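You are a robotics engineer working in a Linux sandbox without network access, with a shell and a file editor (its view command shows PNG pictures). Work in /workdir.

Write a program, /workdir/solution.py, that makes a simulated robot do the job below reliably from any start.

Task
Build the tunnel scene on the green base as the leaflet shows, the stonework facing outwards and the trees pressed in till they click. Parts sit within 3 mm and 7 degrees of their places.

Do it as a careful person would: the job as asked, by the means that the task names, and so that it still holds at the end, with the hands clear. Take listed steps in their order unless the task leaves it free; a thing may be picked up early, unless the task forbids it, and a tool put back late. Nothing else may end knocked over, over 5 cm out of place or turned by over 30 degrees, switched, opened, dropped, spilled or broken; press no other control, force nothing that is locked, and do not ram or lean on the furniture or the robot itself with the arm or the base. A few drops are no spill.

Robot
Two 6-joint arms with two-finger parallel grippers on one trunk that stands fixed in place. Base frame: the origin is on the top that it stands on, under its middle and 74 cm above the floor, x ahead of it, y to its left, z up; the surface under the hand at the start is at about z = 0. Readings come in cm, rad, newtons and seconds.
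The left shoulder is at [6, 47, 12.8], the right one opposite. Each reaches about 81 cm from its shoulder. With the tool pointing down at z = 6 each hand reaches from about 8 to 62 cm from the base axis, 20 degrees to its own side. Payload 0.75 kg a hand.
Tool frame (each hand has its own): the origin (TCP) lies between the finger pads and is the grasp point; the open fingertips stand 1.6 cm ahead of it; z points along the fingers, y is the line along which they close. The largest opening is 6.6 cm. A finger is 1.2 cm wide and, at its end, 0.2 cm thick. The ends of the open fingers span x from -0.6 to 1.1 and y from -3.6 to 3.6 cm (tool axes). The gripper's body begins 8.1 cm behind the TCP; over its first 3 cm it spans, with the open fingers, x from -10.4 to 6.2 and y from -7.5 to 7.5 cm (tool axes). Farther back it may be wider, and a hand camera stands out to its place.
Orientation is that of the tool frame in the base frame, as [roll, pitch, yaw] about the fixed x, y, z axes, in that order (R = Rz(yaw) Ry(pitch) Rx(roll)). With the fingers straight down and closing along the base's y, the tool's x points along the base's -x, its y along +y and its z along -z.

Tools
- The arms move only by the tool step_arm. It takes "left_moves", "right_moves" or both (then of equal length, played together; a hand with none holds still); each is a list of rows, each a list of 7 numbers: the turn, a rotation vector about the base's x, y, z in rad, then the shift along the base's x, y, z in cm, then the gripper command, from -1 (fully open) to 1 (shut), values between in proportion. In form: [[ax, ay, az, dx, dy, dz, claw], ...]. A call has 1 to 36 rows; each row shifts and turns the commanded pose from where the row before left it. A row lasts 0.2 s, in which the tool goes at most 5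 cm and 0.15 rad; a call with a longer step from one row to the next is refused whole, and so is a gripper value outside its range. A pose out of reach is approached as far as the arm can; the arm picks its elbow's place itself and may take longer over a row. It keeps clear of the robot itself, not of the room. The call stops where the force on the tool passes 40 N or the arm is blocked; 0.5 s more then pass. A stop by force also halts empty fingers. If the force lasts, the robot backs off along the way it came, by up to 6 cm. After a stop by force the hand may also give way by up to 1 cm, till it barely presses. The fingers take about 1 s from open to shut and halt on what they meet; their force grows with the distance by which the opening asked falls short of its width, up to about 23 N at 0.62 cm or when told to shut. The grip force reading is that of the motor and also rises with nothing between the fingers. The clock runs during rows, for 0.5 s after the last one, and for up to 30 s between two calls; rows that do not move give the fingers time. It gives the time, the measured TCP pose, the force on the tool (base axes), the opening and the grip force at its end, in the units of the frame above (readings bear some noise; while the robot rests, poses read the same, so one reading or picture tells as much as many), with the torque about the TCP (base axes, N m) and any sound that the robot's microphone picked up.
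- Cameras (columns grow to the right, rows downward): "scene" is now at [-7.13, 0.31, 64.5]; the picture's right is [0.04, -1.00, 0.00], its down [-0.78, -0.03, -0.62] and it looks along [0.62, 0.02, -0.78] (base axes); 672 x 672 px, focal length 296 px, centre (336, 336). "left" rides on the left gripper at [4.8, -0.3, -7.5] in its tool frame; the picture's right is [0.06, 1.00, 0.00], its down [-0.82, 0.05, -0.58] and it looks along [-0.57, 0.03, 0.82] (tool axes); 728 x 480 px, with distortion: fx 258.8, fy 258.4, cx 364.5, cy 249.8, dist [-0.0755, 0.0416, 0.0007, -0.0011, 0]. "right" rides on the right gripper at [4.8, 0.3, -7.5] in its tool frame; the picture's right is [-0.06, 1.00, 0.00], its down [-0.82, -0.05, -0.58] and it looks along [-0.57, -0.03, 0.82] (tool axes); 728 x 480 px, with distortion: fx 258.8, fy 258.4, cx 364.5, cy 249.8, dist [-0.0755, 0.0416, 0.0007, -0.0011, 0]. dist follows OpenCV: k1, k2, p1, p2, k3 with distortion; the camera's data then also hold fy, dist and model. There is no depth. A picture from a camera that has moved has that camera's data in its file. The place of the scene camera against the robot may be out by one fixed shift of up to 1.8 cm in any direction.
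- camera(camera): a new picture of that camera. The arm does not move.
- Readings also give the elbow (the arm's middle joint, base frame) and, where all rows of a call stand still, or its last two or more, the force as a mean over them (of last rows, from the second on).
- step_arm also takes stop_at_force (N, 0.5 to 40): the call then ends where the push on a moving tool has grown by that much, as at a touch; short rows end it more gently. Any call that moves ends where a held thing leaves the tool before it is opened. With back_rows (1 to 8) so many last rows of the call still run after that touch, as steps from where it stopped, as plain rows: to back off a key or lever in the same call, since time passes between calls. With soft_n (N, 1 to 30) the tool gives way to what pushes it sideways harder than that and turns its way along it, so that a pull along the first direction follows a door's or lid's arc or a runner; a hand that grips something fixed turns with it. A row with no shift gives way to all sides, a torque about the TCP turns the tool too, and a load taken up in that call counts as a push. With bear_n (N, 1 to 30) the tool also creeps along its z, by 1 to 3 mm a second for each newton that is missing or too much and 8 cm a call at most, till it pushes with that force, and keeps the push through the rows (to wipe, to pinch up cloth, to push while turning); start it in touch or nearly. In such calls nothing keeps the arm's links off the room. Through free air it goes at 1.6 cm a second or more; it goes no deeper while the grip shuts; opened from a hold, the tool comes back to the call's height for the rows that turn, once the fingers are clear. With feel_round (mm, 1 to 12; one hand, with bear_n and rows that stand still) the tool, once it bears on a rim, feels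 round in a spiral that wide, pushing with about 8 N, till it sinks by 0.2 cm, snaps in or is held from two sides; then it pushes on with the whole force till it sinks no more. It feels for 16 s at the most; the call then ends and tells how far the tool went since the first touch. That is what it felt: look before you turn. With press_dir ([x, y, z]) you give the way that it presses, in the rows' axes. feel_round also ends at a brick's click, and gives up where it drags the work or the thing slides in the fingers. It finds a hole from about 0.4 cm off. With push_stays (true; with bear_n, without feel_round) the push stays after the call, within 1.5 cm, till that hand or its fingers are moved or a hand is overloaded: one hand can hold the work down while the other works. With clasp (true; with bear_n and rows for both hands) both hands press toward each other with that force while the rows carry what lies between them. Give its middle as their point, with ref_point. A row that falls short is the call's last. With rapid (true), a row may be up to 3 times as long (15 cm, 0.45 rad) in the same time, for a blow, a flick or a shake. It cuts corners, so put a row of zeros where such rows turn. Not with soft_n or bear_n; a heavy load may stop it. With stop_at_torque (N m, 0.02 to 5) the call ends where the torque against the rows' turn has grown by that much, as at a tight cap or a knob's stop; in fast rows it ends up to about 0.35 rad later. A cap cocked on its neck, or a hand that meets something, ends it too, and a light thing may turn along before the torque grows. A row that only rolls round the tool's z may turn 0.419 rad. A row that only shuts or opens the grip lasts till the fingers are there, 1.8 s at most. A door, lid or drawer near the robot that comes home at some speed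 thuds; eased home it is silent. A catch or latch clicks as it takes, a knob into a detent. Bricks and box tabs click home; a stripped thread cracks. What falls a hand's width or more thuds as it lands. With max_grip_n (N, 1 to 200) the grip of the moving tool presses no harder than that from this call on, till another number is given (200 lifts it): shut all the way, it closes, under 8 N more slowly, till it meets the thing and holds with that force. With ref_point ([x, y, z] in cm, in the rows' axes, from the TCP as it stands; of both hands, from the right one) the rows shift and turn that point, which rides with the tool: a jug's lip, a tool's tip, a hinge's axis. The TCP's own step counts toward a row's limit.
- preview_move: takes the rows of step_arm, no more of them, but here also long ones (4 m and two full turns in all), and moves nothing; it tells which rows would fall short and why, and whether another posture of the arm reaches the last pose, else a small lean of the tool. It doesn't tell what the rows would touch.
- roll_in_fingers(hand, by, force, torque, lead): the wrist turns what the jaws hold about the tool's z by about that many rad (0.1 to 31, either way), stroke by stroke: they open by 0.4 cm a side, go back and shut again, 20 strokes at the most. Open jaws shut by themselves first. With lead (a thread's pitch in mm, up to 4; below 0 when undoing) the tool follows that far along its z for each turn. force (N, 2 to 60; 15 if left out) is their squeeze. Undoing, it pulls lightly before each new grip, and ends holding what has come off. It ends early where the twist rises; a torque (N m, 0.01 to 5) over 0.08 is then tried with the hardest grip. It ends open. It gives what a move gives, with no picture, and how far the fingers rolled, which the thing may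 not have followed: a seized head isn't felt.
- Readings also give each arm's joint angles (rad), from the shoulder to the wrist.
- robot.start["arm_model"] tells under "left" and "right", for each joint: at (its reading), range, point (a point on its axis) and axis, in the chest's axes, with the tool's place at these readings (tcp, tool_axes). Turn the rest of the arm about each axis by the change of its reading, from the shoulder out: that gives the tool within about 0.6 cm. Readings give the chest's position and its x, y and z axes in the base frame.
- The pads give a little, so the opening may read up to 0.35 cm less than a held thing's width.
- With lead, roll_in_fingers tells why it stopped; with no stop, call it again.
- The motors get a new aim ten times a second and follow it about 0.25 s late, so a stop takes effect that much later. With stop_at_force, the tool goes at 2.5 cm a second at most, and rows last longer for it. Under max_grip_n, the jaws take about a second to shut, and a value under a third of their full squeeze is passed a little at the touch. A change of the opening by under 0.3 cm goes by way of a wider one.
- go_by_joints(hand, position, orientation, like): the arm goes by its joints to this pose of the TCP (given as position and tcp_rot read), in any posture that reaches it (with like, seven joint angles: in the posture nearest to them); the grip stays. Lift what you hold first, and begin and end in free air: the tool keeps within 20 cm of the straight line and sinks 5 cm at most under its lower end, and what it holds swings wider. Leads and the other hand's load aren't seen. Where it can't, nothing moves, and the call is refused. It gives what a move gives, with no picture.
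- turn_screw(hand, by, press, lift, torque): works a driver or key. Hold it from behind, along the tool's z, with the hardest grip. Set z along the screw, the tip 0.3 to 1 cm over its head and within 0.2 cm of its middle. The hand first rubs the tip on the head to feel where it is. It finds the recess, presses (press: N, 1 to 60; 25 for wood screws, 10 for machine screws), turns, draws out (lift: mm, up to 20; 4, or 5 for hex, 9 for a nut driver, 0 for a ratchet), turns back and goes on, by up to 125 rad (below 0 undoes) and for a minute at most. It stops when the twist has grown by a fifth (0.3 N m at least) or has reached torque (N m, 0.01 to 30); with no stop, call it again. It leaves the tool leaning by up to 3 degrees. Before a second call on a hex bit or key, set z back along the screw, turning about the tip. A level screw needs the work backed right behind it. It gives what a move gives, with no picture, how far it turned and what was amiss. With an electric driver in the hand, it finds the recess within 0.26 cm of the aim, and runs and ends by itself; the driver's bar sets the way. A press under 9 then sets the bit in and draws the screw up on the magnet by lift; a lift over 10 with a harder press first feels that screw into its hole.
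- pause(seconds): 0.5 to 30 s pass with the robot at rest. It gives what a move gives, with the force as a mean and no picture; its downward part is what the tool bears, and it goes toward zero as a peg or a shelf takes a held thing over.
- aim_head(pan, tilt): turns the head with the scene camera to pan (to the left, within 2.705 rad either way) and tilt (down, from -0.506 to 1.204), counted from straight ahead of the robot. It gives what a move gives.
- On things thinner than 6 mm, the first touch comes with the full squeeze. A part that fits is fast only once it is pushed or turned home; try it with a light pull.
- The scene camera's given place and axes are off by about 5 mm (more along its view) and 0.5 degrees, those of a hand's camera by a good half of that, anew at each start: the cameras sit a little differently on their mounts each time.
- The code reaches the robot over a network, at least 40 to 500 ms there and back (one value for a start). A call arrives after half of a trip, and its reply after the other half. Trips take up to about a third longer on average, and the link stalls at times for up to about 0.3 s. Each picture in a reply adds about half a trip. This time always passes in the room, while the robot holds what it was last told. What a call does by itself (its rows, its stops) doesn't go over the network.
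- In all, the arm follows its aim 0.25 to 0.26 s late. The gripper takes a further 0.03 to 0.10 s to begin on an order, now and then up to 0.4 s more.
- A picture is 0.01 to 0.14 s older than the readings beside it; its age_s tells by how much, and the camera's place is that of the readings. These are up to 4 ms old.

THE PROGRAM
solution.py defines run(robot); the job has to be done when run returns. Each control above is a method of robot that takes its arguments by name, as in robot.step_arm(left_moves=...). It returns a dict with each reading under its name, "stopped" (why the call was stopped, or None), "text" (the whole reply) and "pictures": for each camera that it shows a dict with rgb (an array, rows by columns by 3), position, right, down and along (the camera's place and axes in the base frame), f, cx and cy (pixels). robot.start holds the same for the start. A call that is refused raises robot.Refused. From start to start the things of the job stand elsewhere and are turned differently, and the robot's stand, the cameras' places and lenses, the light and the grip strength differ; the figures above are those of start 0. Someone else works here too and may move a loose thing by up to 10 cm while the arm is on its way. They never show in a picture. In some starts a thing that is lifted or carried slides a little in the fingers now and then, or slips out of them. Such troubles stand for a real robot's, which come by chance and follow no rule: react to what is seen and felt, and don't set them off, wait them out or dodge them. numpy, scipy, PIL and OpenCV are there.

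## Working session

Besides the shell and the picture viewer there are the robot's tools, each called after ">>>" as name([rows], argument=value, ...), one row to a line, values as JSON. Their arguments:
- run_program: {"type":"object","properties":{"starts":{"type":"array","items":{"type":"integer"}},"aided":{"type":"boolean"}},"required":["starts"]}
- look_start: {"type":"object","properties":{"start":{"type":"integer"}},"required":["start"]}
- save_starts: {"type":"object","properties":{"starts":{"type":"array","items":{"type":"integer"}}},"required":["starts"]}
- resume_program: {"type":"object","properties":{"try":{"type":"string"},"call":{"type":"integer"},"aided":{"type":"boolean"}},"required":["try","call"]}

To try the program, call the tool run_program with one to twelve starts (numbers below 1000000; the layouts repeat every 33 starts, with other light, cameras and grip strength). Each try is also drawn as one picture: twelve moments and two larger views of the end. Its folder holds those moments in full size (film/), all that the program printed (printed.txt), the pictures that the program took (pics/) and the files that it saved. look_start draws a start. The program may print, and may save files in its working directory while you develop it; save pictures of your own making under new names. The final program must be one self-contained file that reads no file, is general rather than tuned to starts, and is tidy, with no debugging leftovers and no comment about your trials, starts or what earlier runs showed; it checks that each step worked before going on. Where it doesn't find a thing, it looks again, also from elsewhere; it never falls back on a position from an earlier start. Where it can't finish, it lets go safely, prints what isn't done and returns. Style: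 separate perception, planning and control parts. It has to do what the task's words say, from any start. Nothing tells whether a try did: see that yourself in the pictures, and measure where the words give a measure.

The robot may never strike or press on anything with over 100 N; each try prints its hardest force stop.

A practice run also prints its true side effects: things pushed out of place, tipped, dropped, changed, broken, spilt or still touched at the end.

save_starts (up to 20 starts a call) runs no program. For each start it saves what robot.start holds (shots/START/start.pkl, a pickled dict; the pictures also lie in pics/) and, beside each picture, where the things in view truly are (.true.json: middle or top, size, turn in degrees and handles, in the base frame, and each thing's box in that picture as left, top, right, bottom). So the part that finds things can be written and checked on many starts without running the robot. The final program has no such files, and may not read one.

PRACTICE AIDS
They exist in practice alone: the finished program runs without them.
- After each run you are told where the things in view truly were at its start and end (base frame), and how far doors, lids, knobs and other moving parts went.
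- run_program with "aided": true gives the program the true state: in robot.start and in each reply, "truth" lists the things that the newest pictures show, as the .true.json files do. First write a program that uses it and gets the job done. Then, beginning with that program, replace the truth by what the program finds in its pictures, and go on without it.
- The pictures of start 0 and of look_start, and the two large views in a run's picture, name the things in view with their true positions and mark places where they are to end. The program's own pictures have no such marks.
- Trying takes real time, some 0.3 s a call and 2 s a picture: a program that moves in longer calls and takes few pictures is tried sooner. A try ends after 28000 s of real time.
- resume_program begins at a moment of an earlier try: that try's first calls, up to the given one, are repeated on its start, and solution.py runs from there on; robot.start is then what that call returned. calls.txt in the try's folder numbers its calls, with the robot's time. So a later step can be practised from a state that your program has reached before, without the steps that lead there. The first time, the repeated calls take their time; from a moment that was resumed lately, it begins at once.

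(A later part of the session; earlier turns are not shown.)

```bash
cd /workdir && cat src/d_perception.py
```

```text
# ======================================================================================
# Perception: pictures and edge fitting
# ======================================================================================
# A tint is (log red/green, log blue/green, log brightness), counted from the colour of the mat.
# For each material: its mean tint, the spread of the tint, and how the hues drift with brightness.

TINTS = {
    WOOD: ((0.18, -0.235, -0.15), (0.040, 0.040, 0.33), (-0.14, 0.11)),
    MAT: ((0.00, 0.00, -0.08), (0.016, 0.018, 0.33), (0.00, 0.01)),
    GRASS: ((-0.025, -0.50, -0.43), (0.036, 0.036, 0.26), (0.08, 0.10)),
    STONE: ((0.11, -0.07, -0.65), (0.032, 0.036, 0.42), (-0.05, 0.10)),
    TURF: ((0.085, -0.27, -0.85), (0.025, 0.038, 0.33), (-0.01, 0.05)),
    LEAF: ((-0.205, -0.72, -1.09), (0.052, 0.085, 0.30), (-0.08, 0.22)),
    BARK: ((0.215, -0.15, -1.10), (0.035, 0.042, 0.33), (-0.08, 0.09)),
    BRICK: ((0.32, -0.20, -1.30), (0.070, 0.055, 0.35), (-0.05, 0.08)),
    SLATE: ((0.035, 0.055, -0.80), (0.022, 0.030, 0.27), (-0.05, 0.08)),
    CREAM: ((0.11, -0.17, -0.45), (0.030, 0.035, 0.35), (-0.03, 0.05)),
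    ROBOT: ((0.10, -0.08, -1.52), (0.050, 0.075, 0.45), (-0.03, 0.02)),
}
TINT_MEAN, TINT_SPREAD, TINT_DRIFT = (np.array(column, np.float32) for column in zip(*TINTS.values()))
PLAIN_WHITE = np.array([0.0, -0.04, 5.15], np.float32)


def tint_misfit(tints, material):
    """Squared distance of tints from a material's, in units of its spread."""
    off = tints - TINT_MEAN[material]
    off[..., :2] -= off[..., 2:] * TINT_DRIFT[material]
    return (off / TINT_SPREAD[material]) ** 2 @ np.ones(3, np.float32)


class Picture:
    """One picture with its lens, its place in the world, and the robot's parts that may be in view."""

    def __init__(self, name, data):
        self.name = name
        self.light = cv2.GaussianBlur((data["rgb"].astype(np.float32) + 8) ** 2, (0, 0), 0.6)
        self.size = np.array(self.light.shape[1::-1])
        self.focal = np.array([data["f"], data.get("fy", data["f"])], float)
        self.centre = np.array([data["cx"], data["cy"]]) - 0.5
        self.distortion = np.array(data.get("dist", np.zeros(5)), float)
        self.reported = pose(data["position"], turn(rotvec(np.column_stack([data[k] for k in ("right", "down", "along")]))))
        self.pose, self.white, self.robot_solids = self.reported, PLAIN_WHITE, []

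    @property
    def eye(self):
        return self.pose[:3, 3]

    def project(self, points):
        local = (points - self.eye) @ self.pose[:3, :3]
        x, y = np.clip(local[:, :2] / np.maximum(local[:, 2:], 1e-3), -9, 9).T
        k1, k2, p1, p2, k3 = self.distortion
        r = x * x + y * y
        gain = 1 + r * (k1 + r * (k2 + r * k3))
        bent = [x * gain + 2 * p1 * x * y + p2 * (r + 2 * x * x), y * gain + p1 * (r + 2 * y * y) + 2 * p2 * x * y]
        return np.column_stack(bent) * self.focal + self.centre

    def frames(self, pixels, border=3):
        return ((pixels > border) & (pixels < self.size - 1 - border)).all(-1)

    def sample(self, pixels):
        """The light at a two-dimensional array of pixel positions."""
        return cv2.remap(self.light, pixels.astype(np.float32), None, cv2.INTER_LINEAR, borderMode=cv2.BORDER_REPLICATE)

    def tints(self, light):
        return np.log(light) @ np.float32([[3, 0, 1], [-3, -3, 1], [0, 3, 1]]) / 6 - self.white

    def sees(self, points, solids):
        """Which points lie in the picture with nothing before them."""
        rays = points - self.eye
        hit = cast(solids + self.robot_solids, self.eye, rays)[0]
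        return self.frames(self.project(points)) & ((1 - hit) * length(rays) < 0.15)

    def outline(self, shape, T, solids):
        """The edge points of a shape that should show, and on which side of each its material lies.

        The side is 1 for the left, -1 for the right, and 0 for both, as at a crease.
        """
        eye = apply(inverse(T), self.eye)
        toward = eye - shape.points
        left, right = (toward * shape.left).sum(1) > 0, (toward * shape.right).sum(1) > 0
        side = left.astype(int) - (right & ~shape.marked)
        index = np.flatnonzero((side != 0) | (left & shape.sharp & (shape.material != LEAF) & (shape.material != ROBOT)))
        index = index[self.frames(self.project(apply(T, shape.points[index])))]
        depth = length(toward[index])
        rays = -toward[index] @ T[:3, :3].T
        clear = (1 - shape.cast(eye, -toward[index])[0]) * depth < 0.05
        clear &= (1 - cast(solids, self.eye, rays)[0]) * depth < 0.12
        beside = unit(np.cross(rays, shape.tangents[index] @ T[:3, :3].T)) * depth[:, None] * 4 / self.focal[0]
        robot = [solid for solid in self.robot_solids if ROBOT not in shape.materials]
        clear &= (cast(robot, self.eye, np.vstack([rays + beside, rays - beside]))[0] > 1).reshape(2, -1).all(0)
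        return index[clear], side[index[clear]]

    def match_edges(self, shape, T, index, side, reach):
        """Searches across each edge point, `reach` pixels either way, for the edge in the picture.

        Gives the pixels found, the edge normals, how good each find is, and each point's share of the outline.
        A close view counts in coarser pixels, since it shows more detail than the shapes have.
        """
        points = apply(T, shape.points[index])
        pixels = self.project(points)
        zoom = np.maximum(self.focal[0] / 16 / length(points - self.eye), 1)[:, None]
        along = (self.project(points + 0.01 * shape.tangents[index] @ T[:3, :3].T) - pixels) * 100 / zoom
        share = np.minimum(length(along) * shape.lengths[index] / 4, 1) * np.where(side == 0, 0.5, 1)
        along = unit(along) * zoom
        outward = along @ [[0, 1], [-1, 0]] * np.where(side < 0, -1, 1)[:, None]
        step = 0.5 if reach <= 6 else 1.0
        flank = round(2 / step)
        offsets = step * np.arange(-round(reach / step) - flank, round(reach / step) + flank + 1)
        lines = pixels[:, None] + offsets[:, None] * outward[:, None]
        light = sum(self.sample(lines + k * along[:, None]) for k in (-1.4, 0, 1.4)) / 3
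        slope = np.linalg.norm(np.gradient(light, step, axis=1), axis=2)
        tints = self.tints(light)
        likeness = 1 / (1 + tint_misfit(tints, shape.material[index, None]) / 12) ** 2
        inner, outer = likeness[:, :-2 * flank], likeness[:, 2 * flank:]
        before, here, after = (slope[:, flank + k:len(offsets) - flank + k] for k in (-1, 0, 1))
        contrast = np.linalg.norm((tints[:, :-2 * flank] - tints[:, 2 * flank:]) * (2.5, 2.0, 1.0), axis=2)
        crispness = here / light[:, flank:-flank].mean(2)
        fitting = np.where(side[:, None] == 0, 0.15 + 0.6 * np.minimum(inner, outer),
                           0.1 + 0.3 * inner + 0.9 * np.sqrt(np.maximum(inner - outer, 0)))
        quality = (np.clip(contrast / 0.25 - 0.15, 0, 1) * crispness / (crispness + 0.15) * fitting
                   * ((here >= before) & (here > after)))
        offsets = offsets[flank:-flank]
        best = np.arange(len(index)), (quality * np.exp(-(offsets / reach) ** 2)).argmax(1)
        curve = np.minimum(before[best] - 2 * here[best] + after[best], -1e-6)
        offset = offsets[best[1]] + step * np.clip(0.5 * (before[best] - after[best]) / curve, -1, 1)
        return pixels + offset[:, None] * outward, outward / zoom ** 2, np.minimum(2 * quality[best], 1), share


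class Fit:
    """The pose at which a shape's edges lie best on those in some pictures.

    It starts at `start` and is drawn toward `expected`, whose covariance is `spread`. Afterwards `spread` is
    the covariance of the result, `extent` tells how much outline was in view and `agreement` which share of
    it was found.
    """

    def __init__(self, shape, pictures, solids, expected, spread, reaches, start=None):
        self.pose = expected if start is None else start
        stiffness = np.linalg.inv(spread)
        self.spread, self.agreement, self.extent = spread, 0.0, 0.0
        outlined = None
        for reach in reaches:
            if outlined is None or np.abs(gap(self.pose, outlined) * np.repeat([1, shape.radius], 3)).max() > 0.12:
                outlined = self.pose
                outlines = [(picture, *picture.outline(shape, self.pose, solids)) for picture in pictures]
            matches = [(picture, shape.points[index], *picture.match_edges(shape, self.pose, index, side, reach))
                       for picture, index, side in outlines if len(index)]
            for tolerance in np.maximum(reach * np.array([1.0, 0.6, 0.4]), 1.0):
                self._improve(matches, expected, stiffness, tolerance)
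        self.trusted = self.agreement > 0.45 and self.extent > 20

    def _improve(self, matches, expected, stiffness, tolerance):
        """One step of robust least squares."""
        H, g = stiffness.copy(), stiffness @ gap(expected, self.pose)
        agreeing = self.extent = 0.0
        for picture, points, found, normals, quality, share in matches:
            points = apply(self.pose, points)
            across = (picture.project((points + 1e-3 * np.eye(4, 3, -1)[:, None]).reshape(-1, 3)).reshape(4, -1, 2)
                      * normals).sum(2)
            by_shift = (across[1:] - across[0]).T * 1e3
            J = np.hstack([by_shift, np.cross(points - self.pose[:3, 3], by_shift)])
            miss = (found * normals).sum(1) - across[0]
            weight = quality * share / (1 + (miss / tolerance) ** 2) ** 2 / tolerance ** 2
            H += J.T @ (J * weight[:, None])
            g += J.T @ (weight * miss)
            agreeing += (np.minimum(2 * quality, 1) * share * np.exp(-(miss / 1.3) ** 2)).sum()
            self.extent += share.sum()
        self.spread = np.linalg.inv(H)
        self.pose = nudged(self.pose, self.spread @ g)
        self.agreement = agreeing / max(self.extent, 1)


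def spread_of(shift, twist):
    """A pose covariance from standard deviations, each one number or one for each axis."""
    return np.diag(np.concatenate([np.ones(3) * shift, np.ones(3) * twist]) ** 2)


# ======================================================================================
# Perception: where the robot and its cameras truly are
# ======================================================================================

def spot_base(picture, expected, reach, sweep, things=()):
    """Looks for the pattern of the base's top in a plan view around the expected pose; gives (pose, likeness)."""
    cell = 0.25
    xs, ys = np.arange(-66, 67) * cell, np.arange(-50, 51) * cell
    pattern = BASE.on_marked_top(grid(xs, ys, 0.0).reshape(-1, 3)).reshape(len(ys), -1).astype(np.float32) * 2 - 1
    pattern = cv2.GaussianBlur(pattern, (0, 0), 1.2)
    extra = round(reach / cell)
    span = np.arange(-72 - extra, 73 + extra) * cell
    points = apply(expected, grid(span, span, 0.0).reshape(-1, 3))
    tints = picture.tints(picture.sample(picture.project(points).reshape(len(span), -1, 2)))
    green = np.clip((-tints[..., 1] - 1.2 * tints[..., 0] - 0.3) / 0.12, -1, 1)
    green = (green * picture.sees(points, list(things)).reshape(green.shape)).astype(np.float32)
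    middle, best = (len(span) - 1) / 2, (expected, -1.0)
    for yaw in np.arange(-sweep, sweep + 1e-6, 2 * DEG):
        upright = cv2.warpAffine(green, cv2.getRotationMatrix2D((middle, middle), yaw / DEG, 1), green.shape)
        _, score, _, corner = cv2.minMaxLoc(cv2.matchTemplate(upright, pattern, cv2.TM_CCORR) / abs(pattern).sum())
        if score > best[1]:
            best = expected @ flat_pose(0, 0, 0, yaw) @ flat_pose(span[corner[0]] - xs[0], span[corner[1]] - ys[0]), score
    return best


class Calibration:
    """A Gaussian belief about the arms' joint errors and footings, the cameras' mounts and the base's place.

    Each arm also has a drift: a small further joint error that holds only near the present posture.
    """

    DRIFT = 0.0012
    FIRST = {"left": 0, "right": 24, "scene": 48, "base": 54}

    def __init__(self, stand):
        """`stand` is a rough pose of the robot's frame in the world."""
        self.stand = stand
        arm = ([0.025, 0.012, 0.015, 0.05, 0.05, 0.05] + [self.DRIFT] * 6
               + [1.6, 1.6, 0.2, 0.006, 0.006, 0.001] + [0.25] * 3 + [0.004] * 3)
        self.state = np.zeros(60)
        self.spread = np.diag(np.square(2 * arm + [1.2] * 3 + [0.012] * 3 + [0.3, 0.3, 0.005, 0.0003, 0.0003, 0.015]))
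        self.postures = {}

    def _values(self, name, group, state):
        first = self.FIRST[name] + 6 * group
        return (self.state if state is None else state)[..., first:first + 6]

    def joint_errors(self, hand, state=None):
        return self._values(hand, 0, state) + self._values(hand, 1, state)

    def footing(self, hand, state=None):
        return nudged(self.stand @ SHOULDER[hand], self._values(hand, 2, state))

    def trunk(self):
        return shifted(self.stand, np.mean([self._values(hand, 2, None)[:3] for hand in HANDS], 0))

    def base(self, state=None):
        return nudged(ORIGIN, self._values("base", 0, state))

    def tool(self, hand, q, state=None):
        """The true tool pose at the given joint readings."""
        return self.footing(hand, state) @ tool_pose(q + self.joint_errors(hand, state))

    def readings(self, hand, T, least_elbow=0.0):
        """The joint readings at which the tool truly has the given pose."""
        q = joint_angles(inverse(self.footing(hand)) @ T, least_elbow) - self.joint_errors(hand)
        return (q + np.pi) % (2 * np.pi) - np.pi

    def camera(self, picture, state=None):
        if picture.name == "scene":
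            return nudged(self.stand @ picture.reported, self._values("scene", 0, state))
        mount = nudged(CAMERA_MOUNT[picture.name], self._values(picture.name, 3, state))
        return self.tool(picture.name, self.postures[picture.name], state) @ mount

    def note_posture(self, picture):
        """Takes the joint readings from a hand camera's reported place; the drift fades with the way gone."""
        hand = picture.name
        q = joint_angles(inverse(SHOULDER[hand]) @ picture.reported @ inverse(CAMERA_MOUNT[hand]))
        keep = np.ones(60)
        self._values(hand, 1, keep)[:] = np.exp(-length(q - self.postures.get(hand, q)) - 0.02)
        self.state *= keep
        self.spread = self.spread * np.outer(keep, keep) + np.diag((1 - keep ** 2) * self.DRIFT ** 2)
        self.postures[hand] = q

    def loosen_base(self, shift):
        """Allows for the base having been pushed by about so much."""
        self.spread[54:, 54:] += spread_of((shift, shift, 0), (0, 0, shift / 12))

    def _apparent(self, picture, body):
        """Where a body seems to be from the picture's present place, and how that depends on the state."""
        states = self.state + 1e-5 * np.eye(61, 60, -1)
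        poses = picture.pose @ inverse(self.camera(picture, states)) @ body(states)
        return poses[0], gap(poses[1:], poses[0]).T * 1e5

    def doubt(self, picture, body, points):
        """By how many pixels points of a body may lie off their expected places."""
        T, J = self._apparent(picture, body)
        sizes, axes = np.linalg.eigh(J @ self.spread @ J.T)
        pixels = picture.project(apply(T, points))
        moved = picture.project(apply(nudged(T, (axes * np.sqrt(abs(sizes))).T), points).reshape(-1, 3))
        off = np.sqrt(((moved.reshape(6, -1, 2) - pixels) ** 2).sum((0, 2)))[picture.frames(pixels)]
        return np.median(off) if len(off) else 0.0

    def observe(self, picture, shape, body, solids, reaches, slack, start=None):
        """Fits a shape whose pose is body(state) and, if its edges agree, learns from the fit.

        `slack` is how far, in cm, a fit may err as a whole.
        """
        expected, J = self._apparent(picture, body)
        loose = spread_of(slack, slack / 15)
        before = J @ self.spread @ J.T + loose
        fit = Fit(shape, [picture], solids, expected, before, reaches, start)
        if fit.trusted:
            prior = self.state.copy()
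            for _ in range(3):
                T, J = self._apparent(picture, body)
                total = J @ self.spread @ J.T + loose
                gain = self.spread @ J.T @ np.linalg.inv(total)
                self.state = prior + gain @ (gap(fit.pose, T) + J @ (self.state - prior))
            after = np.linalg.inv(np.linalg.inv(fit.spread) - np.linalg.inv(before) + np.linalg.inv(total))
            self.spread = self.spread - gain @ (total - after) @ gain.T
            self.spread = (self.spread + self.spread.T) / 2
            picture.pose = self.camera(picture)
        return fit
```

```bash
cd /workdir && cat src/e_parts.py
```

```text
# ======================================================================================
# Perception: finding and measuring the parts
# ======================================================================================

DIRECTIONS = unit(np.array([v for v in product(range(-2, 3), repeat=3) if 2 in np.abs(v)], float))
RIGHT_ANGLES = Rotation.create_group("O").as_matrix()
ATTITUDES = np.concatenate([turn(yaw * Z) @ RIGHT_ANGLES for yaw in np.arange(4) * np.pi / 8])
LOOSE = spread_of(0.4, 0.1)  # the doubt about a pose that has been found by colours alone


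@cache
class Skin:
    """Patches that cover a shape's surface, and from which directions the shape itself doesn't hide them."""

    def __init__(self, shape, samples=20000):
        triangles = np.concatenate([hull.points[hull.simplices] for hull in shape.hulls])
        normals = np.concatenate([hull.equations[:, :3] for hull in shape.hulls])
        materials = np.repeat(shape.materials, [hull.nsimplex for hull in shape.hulls])
        areas = length(np.cross(triangles[:, 1] - triangles[:, 0], triangles[:, 2] - triangles[:, 0])) / 2
        face = RANDOM.choice(len(areas), samples, p=areas / areas.sum())
        points = np.einsum("nk,nkc->nc", RANDOM.dirichlet((1, 1, 1), samples), triangles[face])
        outside = shape.distance(points + 0.01 * normals[face]) > 0
        points, face = points[outside], face[outside]
        size = np.sqrt(areas.sum() * outside.mean() / 150)
        keys = np.column_stack([np.round(points / size), np.round(normals[face] * 0.9), materials[face]])
        keys, patch, counts = np.unique(keys, axis=0, return_inverse=True, return_counts=True)
        sums = np.column_stack([np.bincount(patch, column) for column in np.hstack([points, normals[face]]).T])
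        self.points = (sums[:, :3] / counts[:, None]).astype(np.float32)
        self.areas = (sums[:, 3:] * areas.sum() / samples).astype(np.float32)
        self.materials = keys[:, -1].astype(int)
        self.open = np.array([shape.cast(eye, self.points - eye)[0] > 0.99 for eye in 50 * DIRECTIONS])
        self.open |= DIRECTIONS @ unit(self.areas).T < 0.1


class View:
    """A square cut from a picture around some place.

    For each cell and material, `gain` tells from -1 to 1 how much the colour speaks for that material and
    against the solids that are known to be there.
    """

    def __init__(self, picture, solids, centre, radius, cells=128):
        self.picture, self.solids, self.cells = picture, solids, cells
        along = unit(centre - picture.eye)
        right = unit(np.cross(picture.pose[:3, 1], along))
        self.pose = pose(picture.eye, np.column_stack([right, np.cross(along, right), along]))
        self.pitch = 2 * radius / length(centre - picture.eye) / cells
        span = (np.arange(cells) - (cells - 1) / 2) * self.pitch
        self.rays = grid(span, span, 1.0).reshape(-1, 3) @ self.pose[:3, :3].T
        depth, known = (a.reshape(cells, cells) for a in cast(solids + picture.robot_solids, picture.eye, self.rays))
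        pixels = picture.project(picture.eye + self.rays).reshape(cells, cells, 2)
        tints = picture.tints(picture.sample(pixels))
        likeness = np.array([np.maximum(-3.5 * np.log1p(tint_misfit(tints, material) / 6), -5) for material in TINTS])
        background = np.max([np.where(widened(known == material, 1), likeness[material], -5) for material in TINTS], 0)
        telling = picture.frames(pixels) & (known != MOTLEY) & (known >= 0)
        telling[[0, -1], :] = telling[:, [0, -1]] = False
        self.gain = np.clip((likeness - background) / 2, -1, 1) * telling
        self.depth, self.known = np.where(telling, depth, 0).astype(np.float32), known

    def cell(self, local):
        """Row and column for points in the view's own axes."""
        scale = np.float32(1 / self.pitch) / np.maximum(local[..., 2], 0.1)
        return tuple(np.clip(local[..., k] * scale + self.cells / 2, 0, self.cells - 1).astype(int) for k in (1, 0))

    def score(self, shape, poses):
        """Roughly the gain over a shape's outline, in square cm, for each of many poses."""
        skin, relative = Skin(shape), (inverse(self.pose) @ poses).astype(np.float32)
        local = apply(relative, skin.points)
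        cell = self.cell(local)
        toward = unit(inverse(relative)[:, :3, 3] - shape.middle).astype(np.float32)
        shown = np.maximum(toward @ skin.areas.T, 0) * skin.open[(toward @ DIRECTIONS.T).argmax(1)]
        return (shown * self.gain[(skin.materials, *cell)] * (local[..., 2] < self.depth[cell] + 0.2)).sum(1)

    def density(self, shape, points):
        """How much of the surroundings of each point has the shape's colours."""
        local = apply(inverse(self.pose), points)
        blur = 0.35 * shape.radius / np.median(local[:, 2]) / self.pitch
        colour = cv2.GaussianBlur(np.maximum(self.gain[main_materials(shape)].max(0), 0), (0, 0), blur)
        return colour[self.cell(local)] * (local[:, 2] < self.depth[self.cell(local)])

    def cover(self, shape, T):
        """Gain and area inside a shape's outline, then those of a band around it, in square cm."""
        depth, material = (a.reshape(self.depth.shape) for a in cast([(shape, T)], self.picture.eye, self.rays))
        size = self.pitch * length(apply(T, shape.middle) - self.picture.eye)
        inside = (depth < self.depth + 0.05) & (self.known != material)
        band = widened(material >= 0, 0.7 / size) & ~widened(material >= 0, 0.25 / size) & (self.depth > 0)
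        beside = self.gain[main_materials(shape)].max(0)[band] > 0.5
        return np.array([self.gain[(material[inside], *np.nonzero(inside))].sum(), inside.sum(),
                         beside.sum(), band.sum()]) * size ** 2


def widened(mask, cells):
    return cv2.dilate(mask.astype(np.uint8), np.ones((2 * round(cells) + 1,) * 2, np.uint8)) > 0


@cache
def main_materials(shape):
    areas = np.bincount(Skin(shape).materials, length(Skin(shape).areas))
    return np.flatnonzero(areas > 0.25 * areas.sum())


def pattern_evidence(kind, T, pictures, solids):
    """Above zero where the pictures show a part's patterned face on the side on which the pose has it.

    A pattern makes the brightness vary along the face by more than the grain does, which the hue shows.
    """
    face, through = kind.pattern[0].reshape(-1, 3), kind.pattern[1]
    evidence = 0.0
    for picture in pictures:
        toward = apply(inverse(T), picture.eye) - face.mean(0)
        facing = -unit(through) @ unit(toward)
        points = face if facing > 0 else face + through
        points = points[picture.sees(apply(T, points), solids)]
        if len(points) > 15:
            pixels = np.array([picture.project(apply(T, points + 0.14 * side * X)) for side in SIDES])
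            grain, _, roughness = np.median(picture.tints(picture.sample(pixels)).std(0), 0)
            clarity = np.clip((abs(facing) * picture.focal[0] / length(toward) - 1.5) / 3.5, 0, 1)
            evidence += np.sign(facing) * clarity * np.clip(np.log(roughness / (0.009 + 2 * grain) + 1e-6), -1, 1)
    return evidence


class Sighting:
    """A part's pose as fitted to some views, with the measures of how well it explains them."""

    def __init__(self, kind, views, expected, spread, start=None):
        pictures, solids = [view.picture for view in views], views[0].solids
        fit = Fit(kind.shape, pictures, solids, expected, spread, (7, 5, 4, 3, 2), start)
        self.pose, self.spread, self.agreement, self.extent = fit.pose, fit.spread, fit.agreement, fit.extent
        gain, self.area, beside, band = sum(view.cover(kind.shape, self.pose) for view in views)
        self.support, self.spill = gain / max(self.area, 1), beside / max(band, 1)
        self.pattern = pattern_evidence(kind, self.pose, pictures, solids) if kind.pattern else 1.0
        self.quality = self.agreement + 0.5 * (self.support - self.spill)
        self.present = self.agreement > 0.4 and self.agreement + self.support > 0.68
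        self.merit = (gain - beside) * (0.5 + self.agreement) * (1 + 0.2 * np.tanh(self.pattern))


def climb(shape, views, poses, spread, rounds=9):
    """Improves many poses at once by ever smaller random steps, drops the worse ones and gives the best first."""
    jolt = np.linalg.cholesky(spread).T
    for k in range(rounds):
        steps = RANDOM.normal(size=(len(poses), max(8, 200 // len(poses)), 6)) @ jolt * 0.8 ** k
        steps[:, 0] = 0
        tried = nudged(poses[:, None] @ pose(shape.middle), steps) @ pose(-shape.middle)
        scores = sum(view.score(shape, tried.reshape(-1, 4, 4)) for view in views).reshape(len(poses), -1)
        kept = np.argsort(-scores.max(1))[:max(6, int(0.72 * len(poses)))]
        poses = tried[kept, scores.argmax(1)[kept]]
    return poses


def displacement(kind, A, B):
    """How far the corners of a part lie apart at two poses, at the most."""
    if kind.symmetry > 2:
        return length(apply(A, kind.shape.corners * Z) - apply(B, kind.shape.corners * Z)).max()
    twins = B @ pose(rotation=spin(Z, np.arange(kind.symmetry) * 2 * np.pi / kind.symmetry))
    return length(apply(A, kind.shape.corners) - apply(twins, kind.shape.corners)).max(1).min()


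def sits_at(kind, T, seat):
    """Whether a part at some pose is well within what the task allows for a seat; it can't truly be lower."""
    off = np.maximum(apply(T, kind.shape.middle) - apply(seat, kind.shape.middle), (-np.inf, -np.inf, 0))
    on_rim = kind is TRACK and abs(off @ seat[:3, 1]) > 0.12
    return not on_rim and length(off) < 0.25 and T[2, 2] > np.cos(4.5 * DEG) and displacement(kind, T, seat) < 0.55


def leans_at(kind, T, seat):
    """Whether a part is a portal that stands in a seat, but has tipped against the side of its slot."""
    tipped = [seat @ pose(-0.6 * Z, spin(X, lean)) @ pose(0.6 * Z) for lean in (-LEAN, LEAN)]
    return (kind is PORTAL and abs(T[:3, 2] @ seat[:3, 1]) > 0.45 * LEAN
            and min(displacement(kind, T, leaning) for leaning in tipped) < 0.65)


def distinct(kind, poses, count):
    """The first so many of the poses that differ clearly from one another."""
    kept = []
    for T in poses:
        if len(kept) < count and all(displacement(kind, T, other) > 0.2 * kind.shape.radius for other in kept):
            kept.append(T)
    return kept


def right_way_round(kind, views, sighting, trust=0.0):
    """A sighting, or one with the part turned by right angles if its merit is greater by the share `trust`."""
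    turned = sighting.pose @ pose(kind.shape.middle, RIGHT_ANGLES) @ pose(-kind.shape.middle)
    turned = turned[np.argsort(-sum(view.score(kind.shape, turned) for view in views))]
    rival = max((Sighting(kind, views, T, LOOSE) for T in distinct(kind, [sighting.pose, *turned], 5)[1:]),
                key=lambda s: s.merit)
    better = rival.present and rival.merit > sighting.merit + trust * abs(sighting.merit)
    return rival if better else sighting


def find_part(kind, views, centre, radius, likely):
    """Searches views from several sides for a part near a place; gives a sighting or None.

    Some likely poses are tried first, then all attitudes.
    """
    shape = kind.shape

    def promising(poses):
        scores = sum(view.score(shape, poses) for view in views)
        return poses[scores > max(0.7 * scores.max(), len(views))]

    perches = np.array([T for T in likely if length((T[:3, 3] - centre)[:2]) < radius])
    if len(perches):
        sightings = [Sighting(kind, views, T, spread_of(0.1, 0.02)) for T in promising(perches)]
        sightings = [s for s in sightings if s.agreement > 0.45 and s.support > 0.5 and s.pattern > 0.1]
        if sightings:
            return max(sightings, key=lambda s: s.support * s.agreement)
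    span = np.arange(-radius, radius + 0.1, 0.7)
    points = np.concatenate([grid(centre[0] + span, centre[1] + span, z).reshape(-1, 3)
                             for z in np.arange(TABLE_TOP + 0.4, 11, 0.7)])
    density = np.sort([view.density(shape, points) for view in views], 0)
    density = (density[-2] + density.mean(0)) / 2
    if density.max() < 0.15:
        return None
    poses = pose(points[density.argmax()], ATTITUDES) @ pose(-shape.middle)
    poses = promising(climb(shape, views, poses, spread_of(0.17 * shape.radius, 0.2), rounds=12))
    if not len(poses):
        return None
    best = max((Sighting(kind, views, T, LOOSE) for T in distinct(kind, poses, 3)), key=lambda s: s.merit)
    best = right_way_round(kind, views, best)
    central = abs(apply(best.pose, shape.middle) - centre)[:2].max() < radius + 1.5
    support, spill = (0.5, 0.25) if central else (0.8, 0.1)
    plain = best.agreement > 0.48 + 10 / max(best.extent, 1) and best.support > support and best.spill < spill
    body = apply(best.pose, shape.probes[shape.probes[:, 2] >= 0])
    possible = all(solid.distance(apply(inverse(T), body)).min() > -0.55 for solid, T in views[0].solids)
    return best if plain and possible and best.pattern > 0.1 else None


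def views_of(shape, T, pictures, solids):
    """Views around a shape's expected place, from those pictures that have it before them."""
    centre = apply(T, shape.middle)
    return [View(picture, solids, centre, 1.15 * shape.radius + 2) for picture in pictures
            if picture.frames(picture.project(centre[None]), border=-60)[0]]


def measure_again(kind, views, expected, pivot, play, upsets, trust=0.03):
    """Measures a part that is likely to be where it is expected, but may have given way.

    `play` is the covariance of its giving way and `upsets` are some larger ways to do so, in the axes of `pivot`.
    Another pose is believed only if its quality is better by `trust`.
    """

    def spread_at(point):
        lever = np.block([[np.eye(3), -skew(point - pivot[:3, 3])], [np.zeros((3, 3)), np.eye(3)]])
        lever = lever @ np.kron(np.eye(2), pivot[:3, :3])
        return lever @ play @ lever.T

    starts = climb(kind.shape, views, pivot @ upsets @ inverse(pivot) @ expected, spread_at(apply(expected, kind.shape.middle)))
    spread = spread_at(expected[:3, 3])
    firm = Sighting(kind, views, expected, 0.03 * spread + spread_of(0.03, 0.005))
    moved = max((Sighting(kind, views, expected, 4 * spread, start) for start in (expected, *starts[::2])),
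                key=lambda s: s.quality)
    return firm if firm.quality > moved.quality - trust else moved


def measure_held(kind, views, expected, tool, grip):
    """A held part may slide down or swing between the pads."""
    pad = tool @ pose((PAD_X, 0, FINGERTIP - grip.beyond))
    slips = [pose(drop * pad[2, :3] * (1, 0, 1), spin(Y, size ** 3))
             for size in np.linspace(-1, 1, 11) for drop in (0, -0.7)]
    play = spread_of((0.25, 0.06, 0.25), (0.04, 0.12, 0.04))
    if grip.flat:
        play, held = spread_of((0.25, 0.015, 0.25), (0.004, 0.12, 0.003)), inverse(pad) @ expected
        across = held[:3, :3] @ grip.axis
        held = pose(rotation=swing(across, np.sign(across[1]) * Y)) @ held
        expected = pad @ shifted(held, -apply(held, grip.point) * Y)
    return measure_again(kind, views, expected, pad, play, np.array(slips))


def measure_resting(kind, views, expected, seated):
    """A part at rest may have shifted or may lean."""
    leans = pose(-0.6 * Z, spin(X, np.array([-LEAN, 0, LEAN] * 2))) @ pose(0.6 * Z)
    return measure_again(kind, views, expected, expected, spread_of(0.15, 0.05), leans, 0.14 if seated else 0.03)


def strange_spots(picture, solids, kinds):
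    """The places, largest first, where a picture shows colours of the given kinds that nothing known explains."""
    view = View(picture, solids, apply(picture.pose, Z), 1.15, cells=400)
    materials = np.concatenate([main_materials(kind.shape) for kind in kinds])
    strange = (view.gain[materials].max(0) > 0.5) & ~widened(view.known == ROBOT, 2)
    strange = cv2.GaussianBlur(strange.astype(np.float32), (0, 0), 1.0) > 0.55
    count, labels = cv2.connectedComponents(strange.astype(np.uint8))
    spots = []
    for label in range(1, count):
        cells = np.flatnonzero(labels == label)
        depth, rays = view.depth.ravel()[cells], view.rays[cells]
        area = ((depth * view.pitch) ** 2 / length(rays)).sum()
        if area > 2.5:
            spots.append((area, picture.eye + (rays * depth[:, None] - unit(rays) * min(0.6 * area ** 0.5, 4)).mean(0)))
    return [place for _, place in sorted(spots, key=lambda spot: -spot[0])]


def spot_leaflet(picture):
    """The pose of the leaflet, which hides a stretch of the table behind the board."""
    xs = np.arange(-45, 45.1, 0.5)
    points = np.concatenate([grid(xs, np.array([15.4 + 0.84 * up]), TABLE_TOP + up) for up in (2, 4, 6)])
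    tints = picture.tints(picture.sample(picture.project(points.reshape(-1, 3)).reshape(3, -1, 2)))
    paper = np.sign(tint_misfit(tints, WOOD) - 14) * picture.sees(points.reshape(-1, 3), []).reshape(3, -1)
    return flat_pose(xs[np.convolve(paper.sum(0), np.ones(89), "same").argmax()], 0)


# ======================================================================================
# Perception: what is known of the table
# ======================================================================================

@dataclass(eq=False)
class Part:
    kind: Kind
    pose: np.ndarray
    seat: np.ndarray = None  # set once it has been seen to sit there


@dataclass(eq=False)
class Grasp:
    grip: Grip
    pose: np.ndarray  # of the tool, in the part's axes
    lead: float  # how far the tool has to back off to be free of the part


@dataclass(eq=False)
class Hold:
    hand: str
    part: Part
    grasp: Grasp


class World:
    """The robot's belief about itself and the things on the table."""

    def __init__(self, calibration, arms):
        self.calibration, self.arms = calibration, arms
        self.parts, self.hold, self.leaflet = [], None, ORIGIN
        self.uncharted = True  # tall things may stand where none are known
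        self.leads = []  # the places at which parts have gone missing
        self.clicked = []  # the seats in which a tree has been heard to take hold

    def tool(self, hand):
        return self.calibration.tool(hand, self.arms[hand].q)

    def load(self, hand):
        return self.hold.part if self.hold and self.hold.hand == hand else None

    def pose_of(self, part):
        if self.hold and self.hold.part is part:
            return self.tool(self.hold.hand) @ inverse(self.hold.grasp.pose)
        return part.pose if part.seat is None else self.calibration.base() @ part.seat

    def lose(self, part):
        self.leads.append(self.pose_of(part)[:3, 3] * (1, 1, 0))
        self.parts.remove(part)
        if self.hold and self.hold.part is part:
            self.hold = None

    def unseat(self, part):
        part.pose, part.seat = self.pose_of(part), None

    def note_sound(self, hand, sound):
        """A tree snaps as it clicks in and pops if it comes loose again, in the hole nearest to the moving hand."""
        seat = min(TREE.seats, key=lambda seat: length(gap(self.calibration.base() @ seat, self.tool(hand))[:3]))
        self.clicked = [clicked for clicked in self.clicked if clicked is not seat] + [seat] * (sound != "pop")
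        for part in self.parts:
            if part.seat is seat and not self.has_clicked(seat):
                self.unseat(part)

    def has_clicked(self, seat):
        return any(seat is clicked for clicked in self.clicked)

    def loose_parts(self, kind=None):
        return [part for part in self.parts if part.seat is None and kind in (None, part.kind)]

    def missing(self):
        """The kinds of which a part is unaccounted for, those that are easiest to tell first."""
        return [kind for kind in (HILL, SLOPE, HUT, TREE, TRACK, PORTAL, *WALLS)
                if sum(part.kind is kind for part in self.parts) < len(kind.seats)]

    def open_steps(self):
        return [(kind, seat) for kind, seat in STEPS if not any(part.seat is seat for part in self.parts)]

    def ground(self):
        return [(TABLE, ORIGIN), (BOARD, ORIGIN), (BASE, self.calibration.base())]

    def fixtures(self):
        return ([(LEAFLET, self.leaflet), (MAST, self.calibration.trunk())]
                + [(shape, ORIGIN) for shape in (CABLES, *ROOM_WALLS)]
                + [(FOOT, self.calibration.footing(hand)) for hand in HANDS])

    def things(self, but=None):
        return [(part.kind.shape, self.pose_of(part)) for part in self.parts if part is not but]

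    def solids(self, but=None):
        return self.ground() + self.fixtures() + self.things(but)

    def arm(self, hand, q=None, opening=None):
        """The solids of an arm as it stands, or at other joint readings."""
        q = self.arms[hand].q if q is None else q
        opening = self.arms[hand].opening if opening is None else opening
        return arm_solids(self.calibration.footing(hand), q + self.calibration.joint_errors(hand), opening)


class Eyes:
    """Places pictures in the world by the base and the board, and reads the parts from them."""

    MAT_SAMPLES = grid(np.arange(-15.5, 32), np.arange(-17.5, -11.6), MAT_TOP).reshape(-1, 3)
    GRASS_SAMPLES = grid(np.arange(-14.0, 15), np.array([-10.4, -3.0, 3.0, 10.4]), 0.0).reshape(-1, 3)

    def __init__(self, world):
        self.world, self.calibration = world, world.calibration
        self.whites = {name: [] for name in (*HANDS, "scene")}
        self.jaws_seen = dict.fromkeys(HANDS, 0)

    def place(self, picture):
        name, calibration, world = picture.name, self.calibration, self.world
        if name in HANDS:
            calibration.note_posture(picture)
        picture.pose = calibration.camera(picture)
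        picture.white = np.median(self.whites[name] or [PLAIN_WHITE], 0)
        if name in HANDS and self.jaws_seen[name] < 3 and world.arms[name].opening > WIDE_OPEN - 0.05:
            fit = calibration.observe(picture, JAWS, lambda state: calibration.tool(name, calibration.postures[name], state),
                                      [], (20, 10, 5, 3, 2), 0.02)
            self.jaws_seen[name] += fit.trusted
        picture.robot_solids = self._robot_solids(name)
        self._find_base(picture)
        calibration.observe(picture, BOARD, lambda state: ORIGIN, world.things() + [(BASE, calibration.base())], (3, 2), 0.03)
        picture.robot_solids = self._robot_solids(name)
        self._find_white(picture)
        return picture

    def _robot_solids(self, camera):
        return [solid for hand in HANDS for solid in self.world.arm(hand) if hand != camera or solid[0] is not PALM]

    def _find_base(self, picture):
        """Fits the base's edges; if they aren't where they should be, searches for the base first."""
        calibration, things = self.calibration, self.world.things()
        doubt = calibration.doubt(picture, calibration.base, BASE.points[::20])
        start = spot_base(picture, calibration.base(), 10, 10 * DEG, things)[0] if doubt > 8 else None
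        reaches = [reach for reach in (14, 8, 5, 3, 2) if reach < 5 * doubt + 3.1]
        fit = calibration.observe(picture, BASE, calibration.base, things, reaches, 0.01, start)
        if not fit.trusted and fit.extent > 150 and doubt < 3:
            start, likeness = spot_base(picture, calibration.base(), 11, 30 * DEG, things)
            fit = Fit(BASE, [picture], things, start, spread_of((0.3, 0.3, 0.01), (0.001, 0.001, 0.03)), (8, 5, 3, 2))
            if likeness > 0.3 and fit.agreement > 0.55:
                calibration.loosen_base(length(gap(fit.pose, calibration.base()) * np.repeat([1, 12], 3)))
                calibration.observe(picture, BASE, calibration.base, things, (3, 2), 0.01, fit.pose)

    def _find_white(self, picture):
        solids = self.world.solids()
        mat, grass = (points[picture.sees(points, solids)] for points in (self.MAT_SAMPLES, self.GRASS_SAMPLES))
        if len(mat) > 30 and len(grass) > 30:
            mat, grass = (picture.tints(picture.sample(picture.project(points)[None]))[0] for points in (mat, grass))
            offset = np.float32([*np.median(mat, 0)[:2], np.percentile(grass[:, 2], 60) + 0.4])
            self.whites[picture.name].append(picture.white + offset)
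            picture.white = np.median(self.whites[picture.name], 0)

    def discover(self, pictures, centre):
        """Adds to the world all missing parts that the pictures show near a place."""
        views = None
        for kind in self.world.missing():
            likely = [*kind.perches, *(self.calibration.base() @ seat for seat in kind.seats)]
            while kind in self.world.missing() and len(pictures) > 1:
                views = views or [View(picture, self.world.solids(), centre, 14, cells=192) for picture in pictures]
                sighting = find_part(kind, views, centre, 7.5, likely)
                if not sighting:
                    break
                self.world.parts.append(Part(kind, sighting.pose))
                views = None

    def has_vanished(self, part, picture):
        """Whether a picture plainly shows that a part is no longer at its place."""
        shape, T = part.kind.shape, self.world.pose_of(part)
        view = View(picture, self.world.solids(but=part), apply(T, shape.middle), shape.radius + 1, cells=48)
        gain, area = view.cover(shape, T)[:2]
        return area > 4 and gain < 0.1 * area

    def measure(self, part, pictures):
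        """A sighting of a known part near its believed pose, or None if the pictures show too little of that place."""
        expected, hold = self.world.pose_of(part), self.world.hold
        views = views_of(part.kind.shape, expected, pictures, self.world.solids(but=part))
        if sum(view.cover(part.kind.shape, expected)[1] for view in views) < 1:
            return None
        if hold and hold.part is part:
            return measure_held(part.kind, views, expected, self.world.tool(hold.hand), hold.grasp.grip)
        seated = any(sits_at(part.kind, expected, self.calibration.base() @ seat) for seat in part.kind.seats)
        sighting = measure_resting(part.kind, views, expected, seated)
        if part.seat is None and sighting.present:
            return right_way_round(part.kind, views, sighting, 0.15 if part.kind.pattern else 0.05)
        return sighting
```

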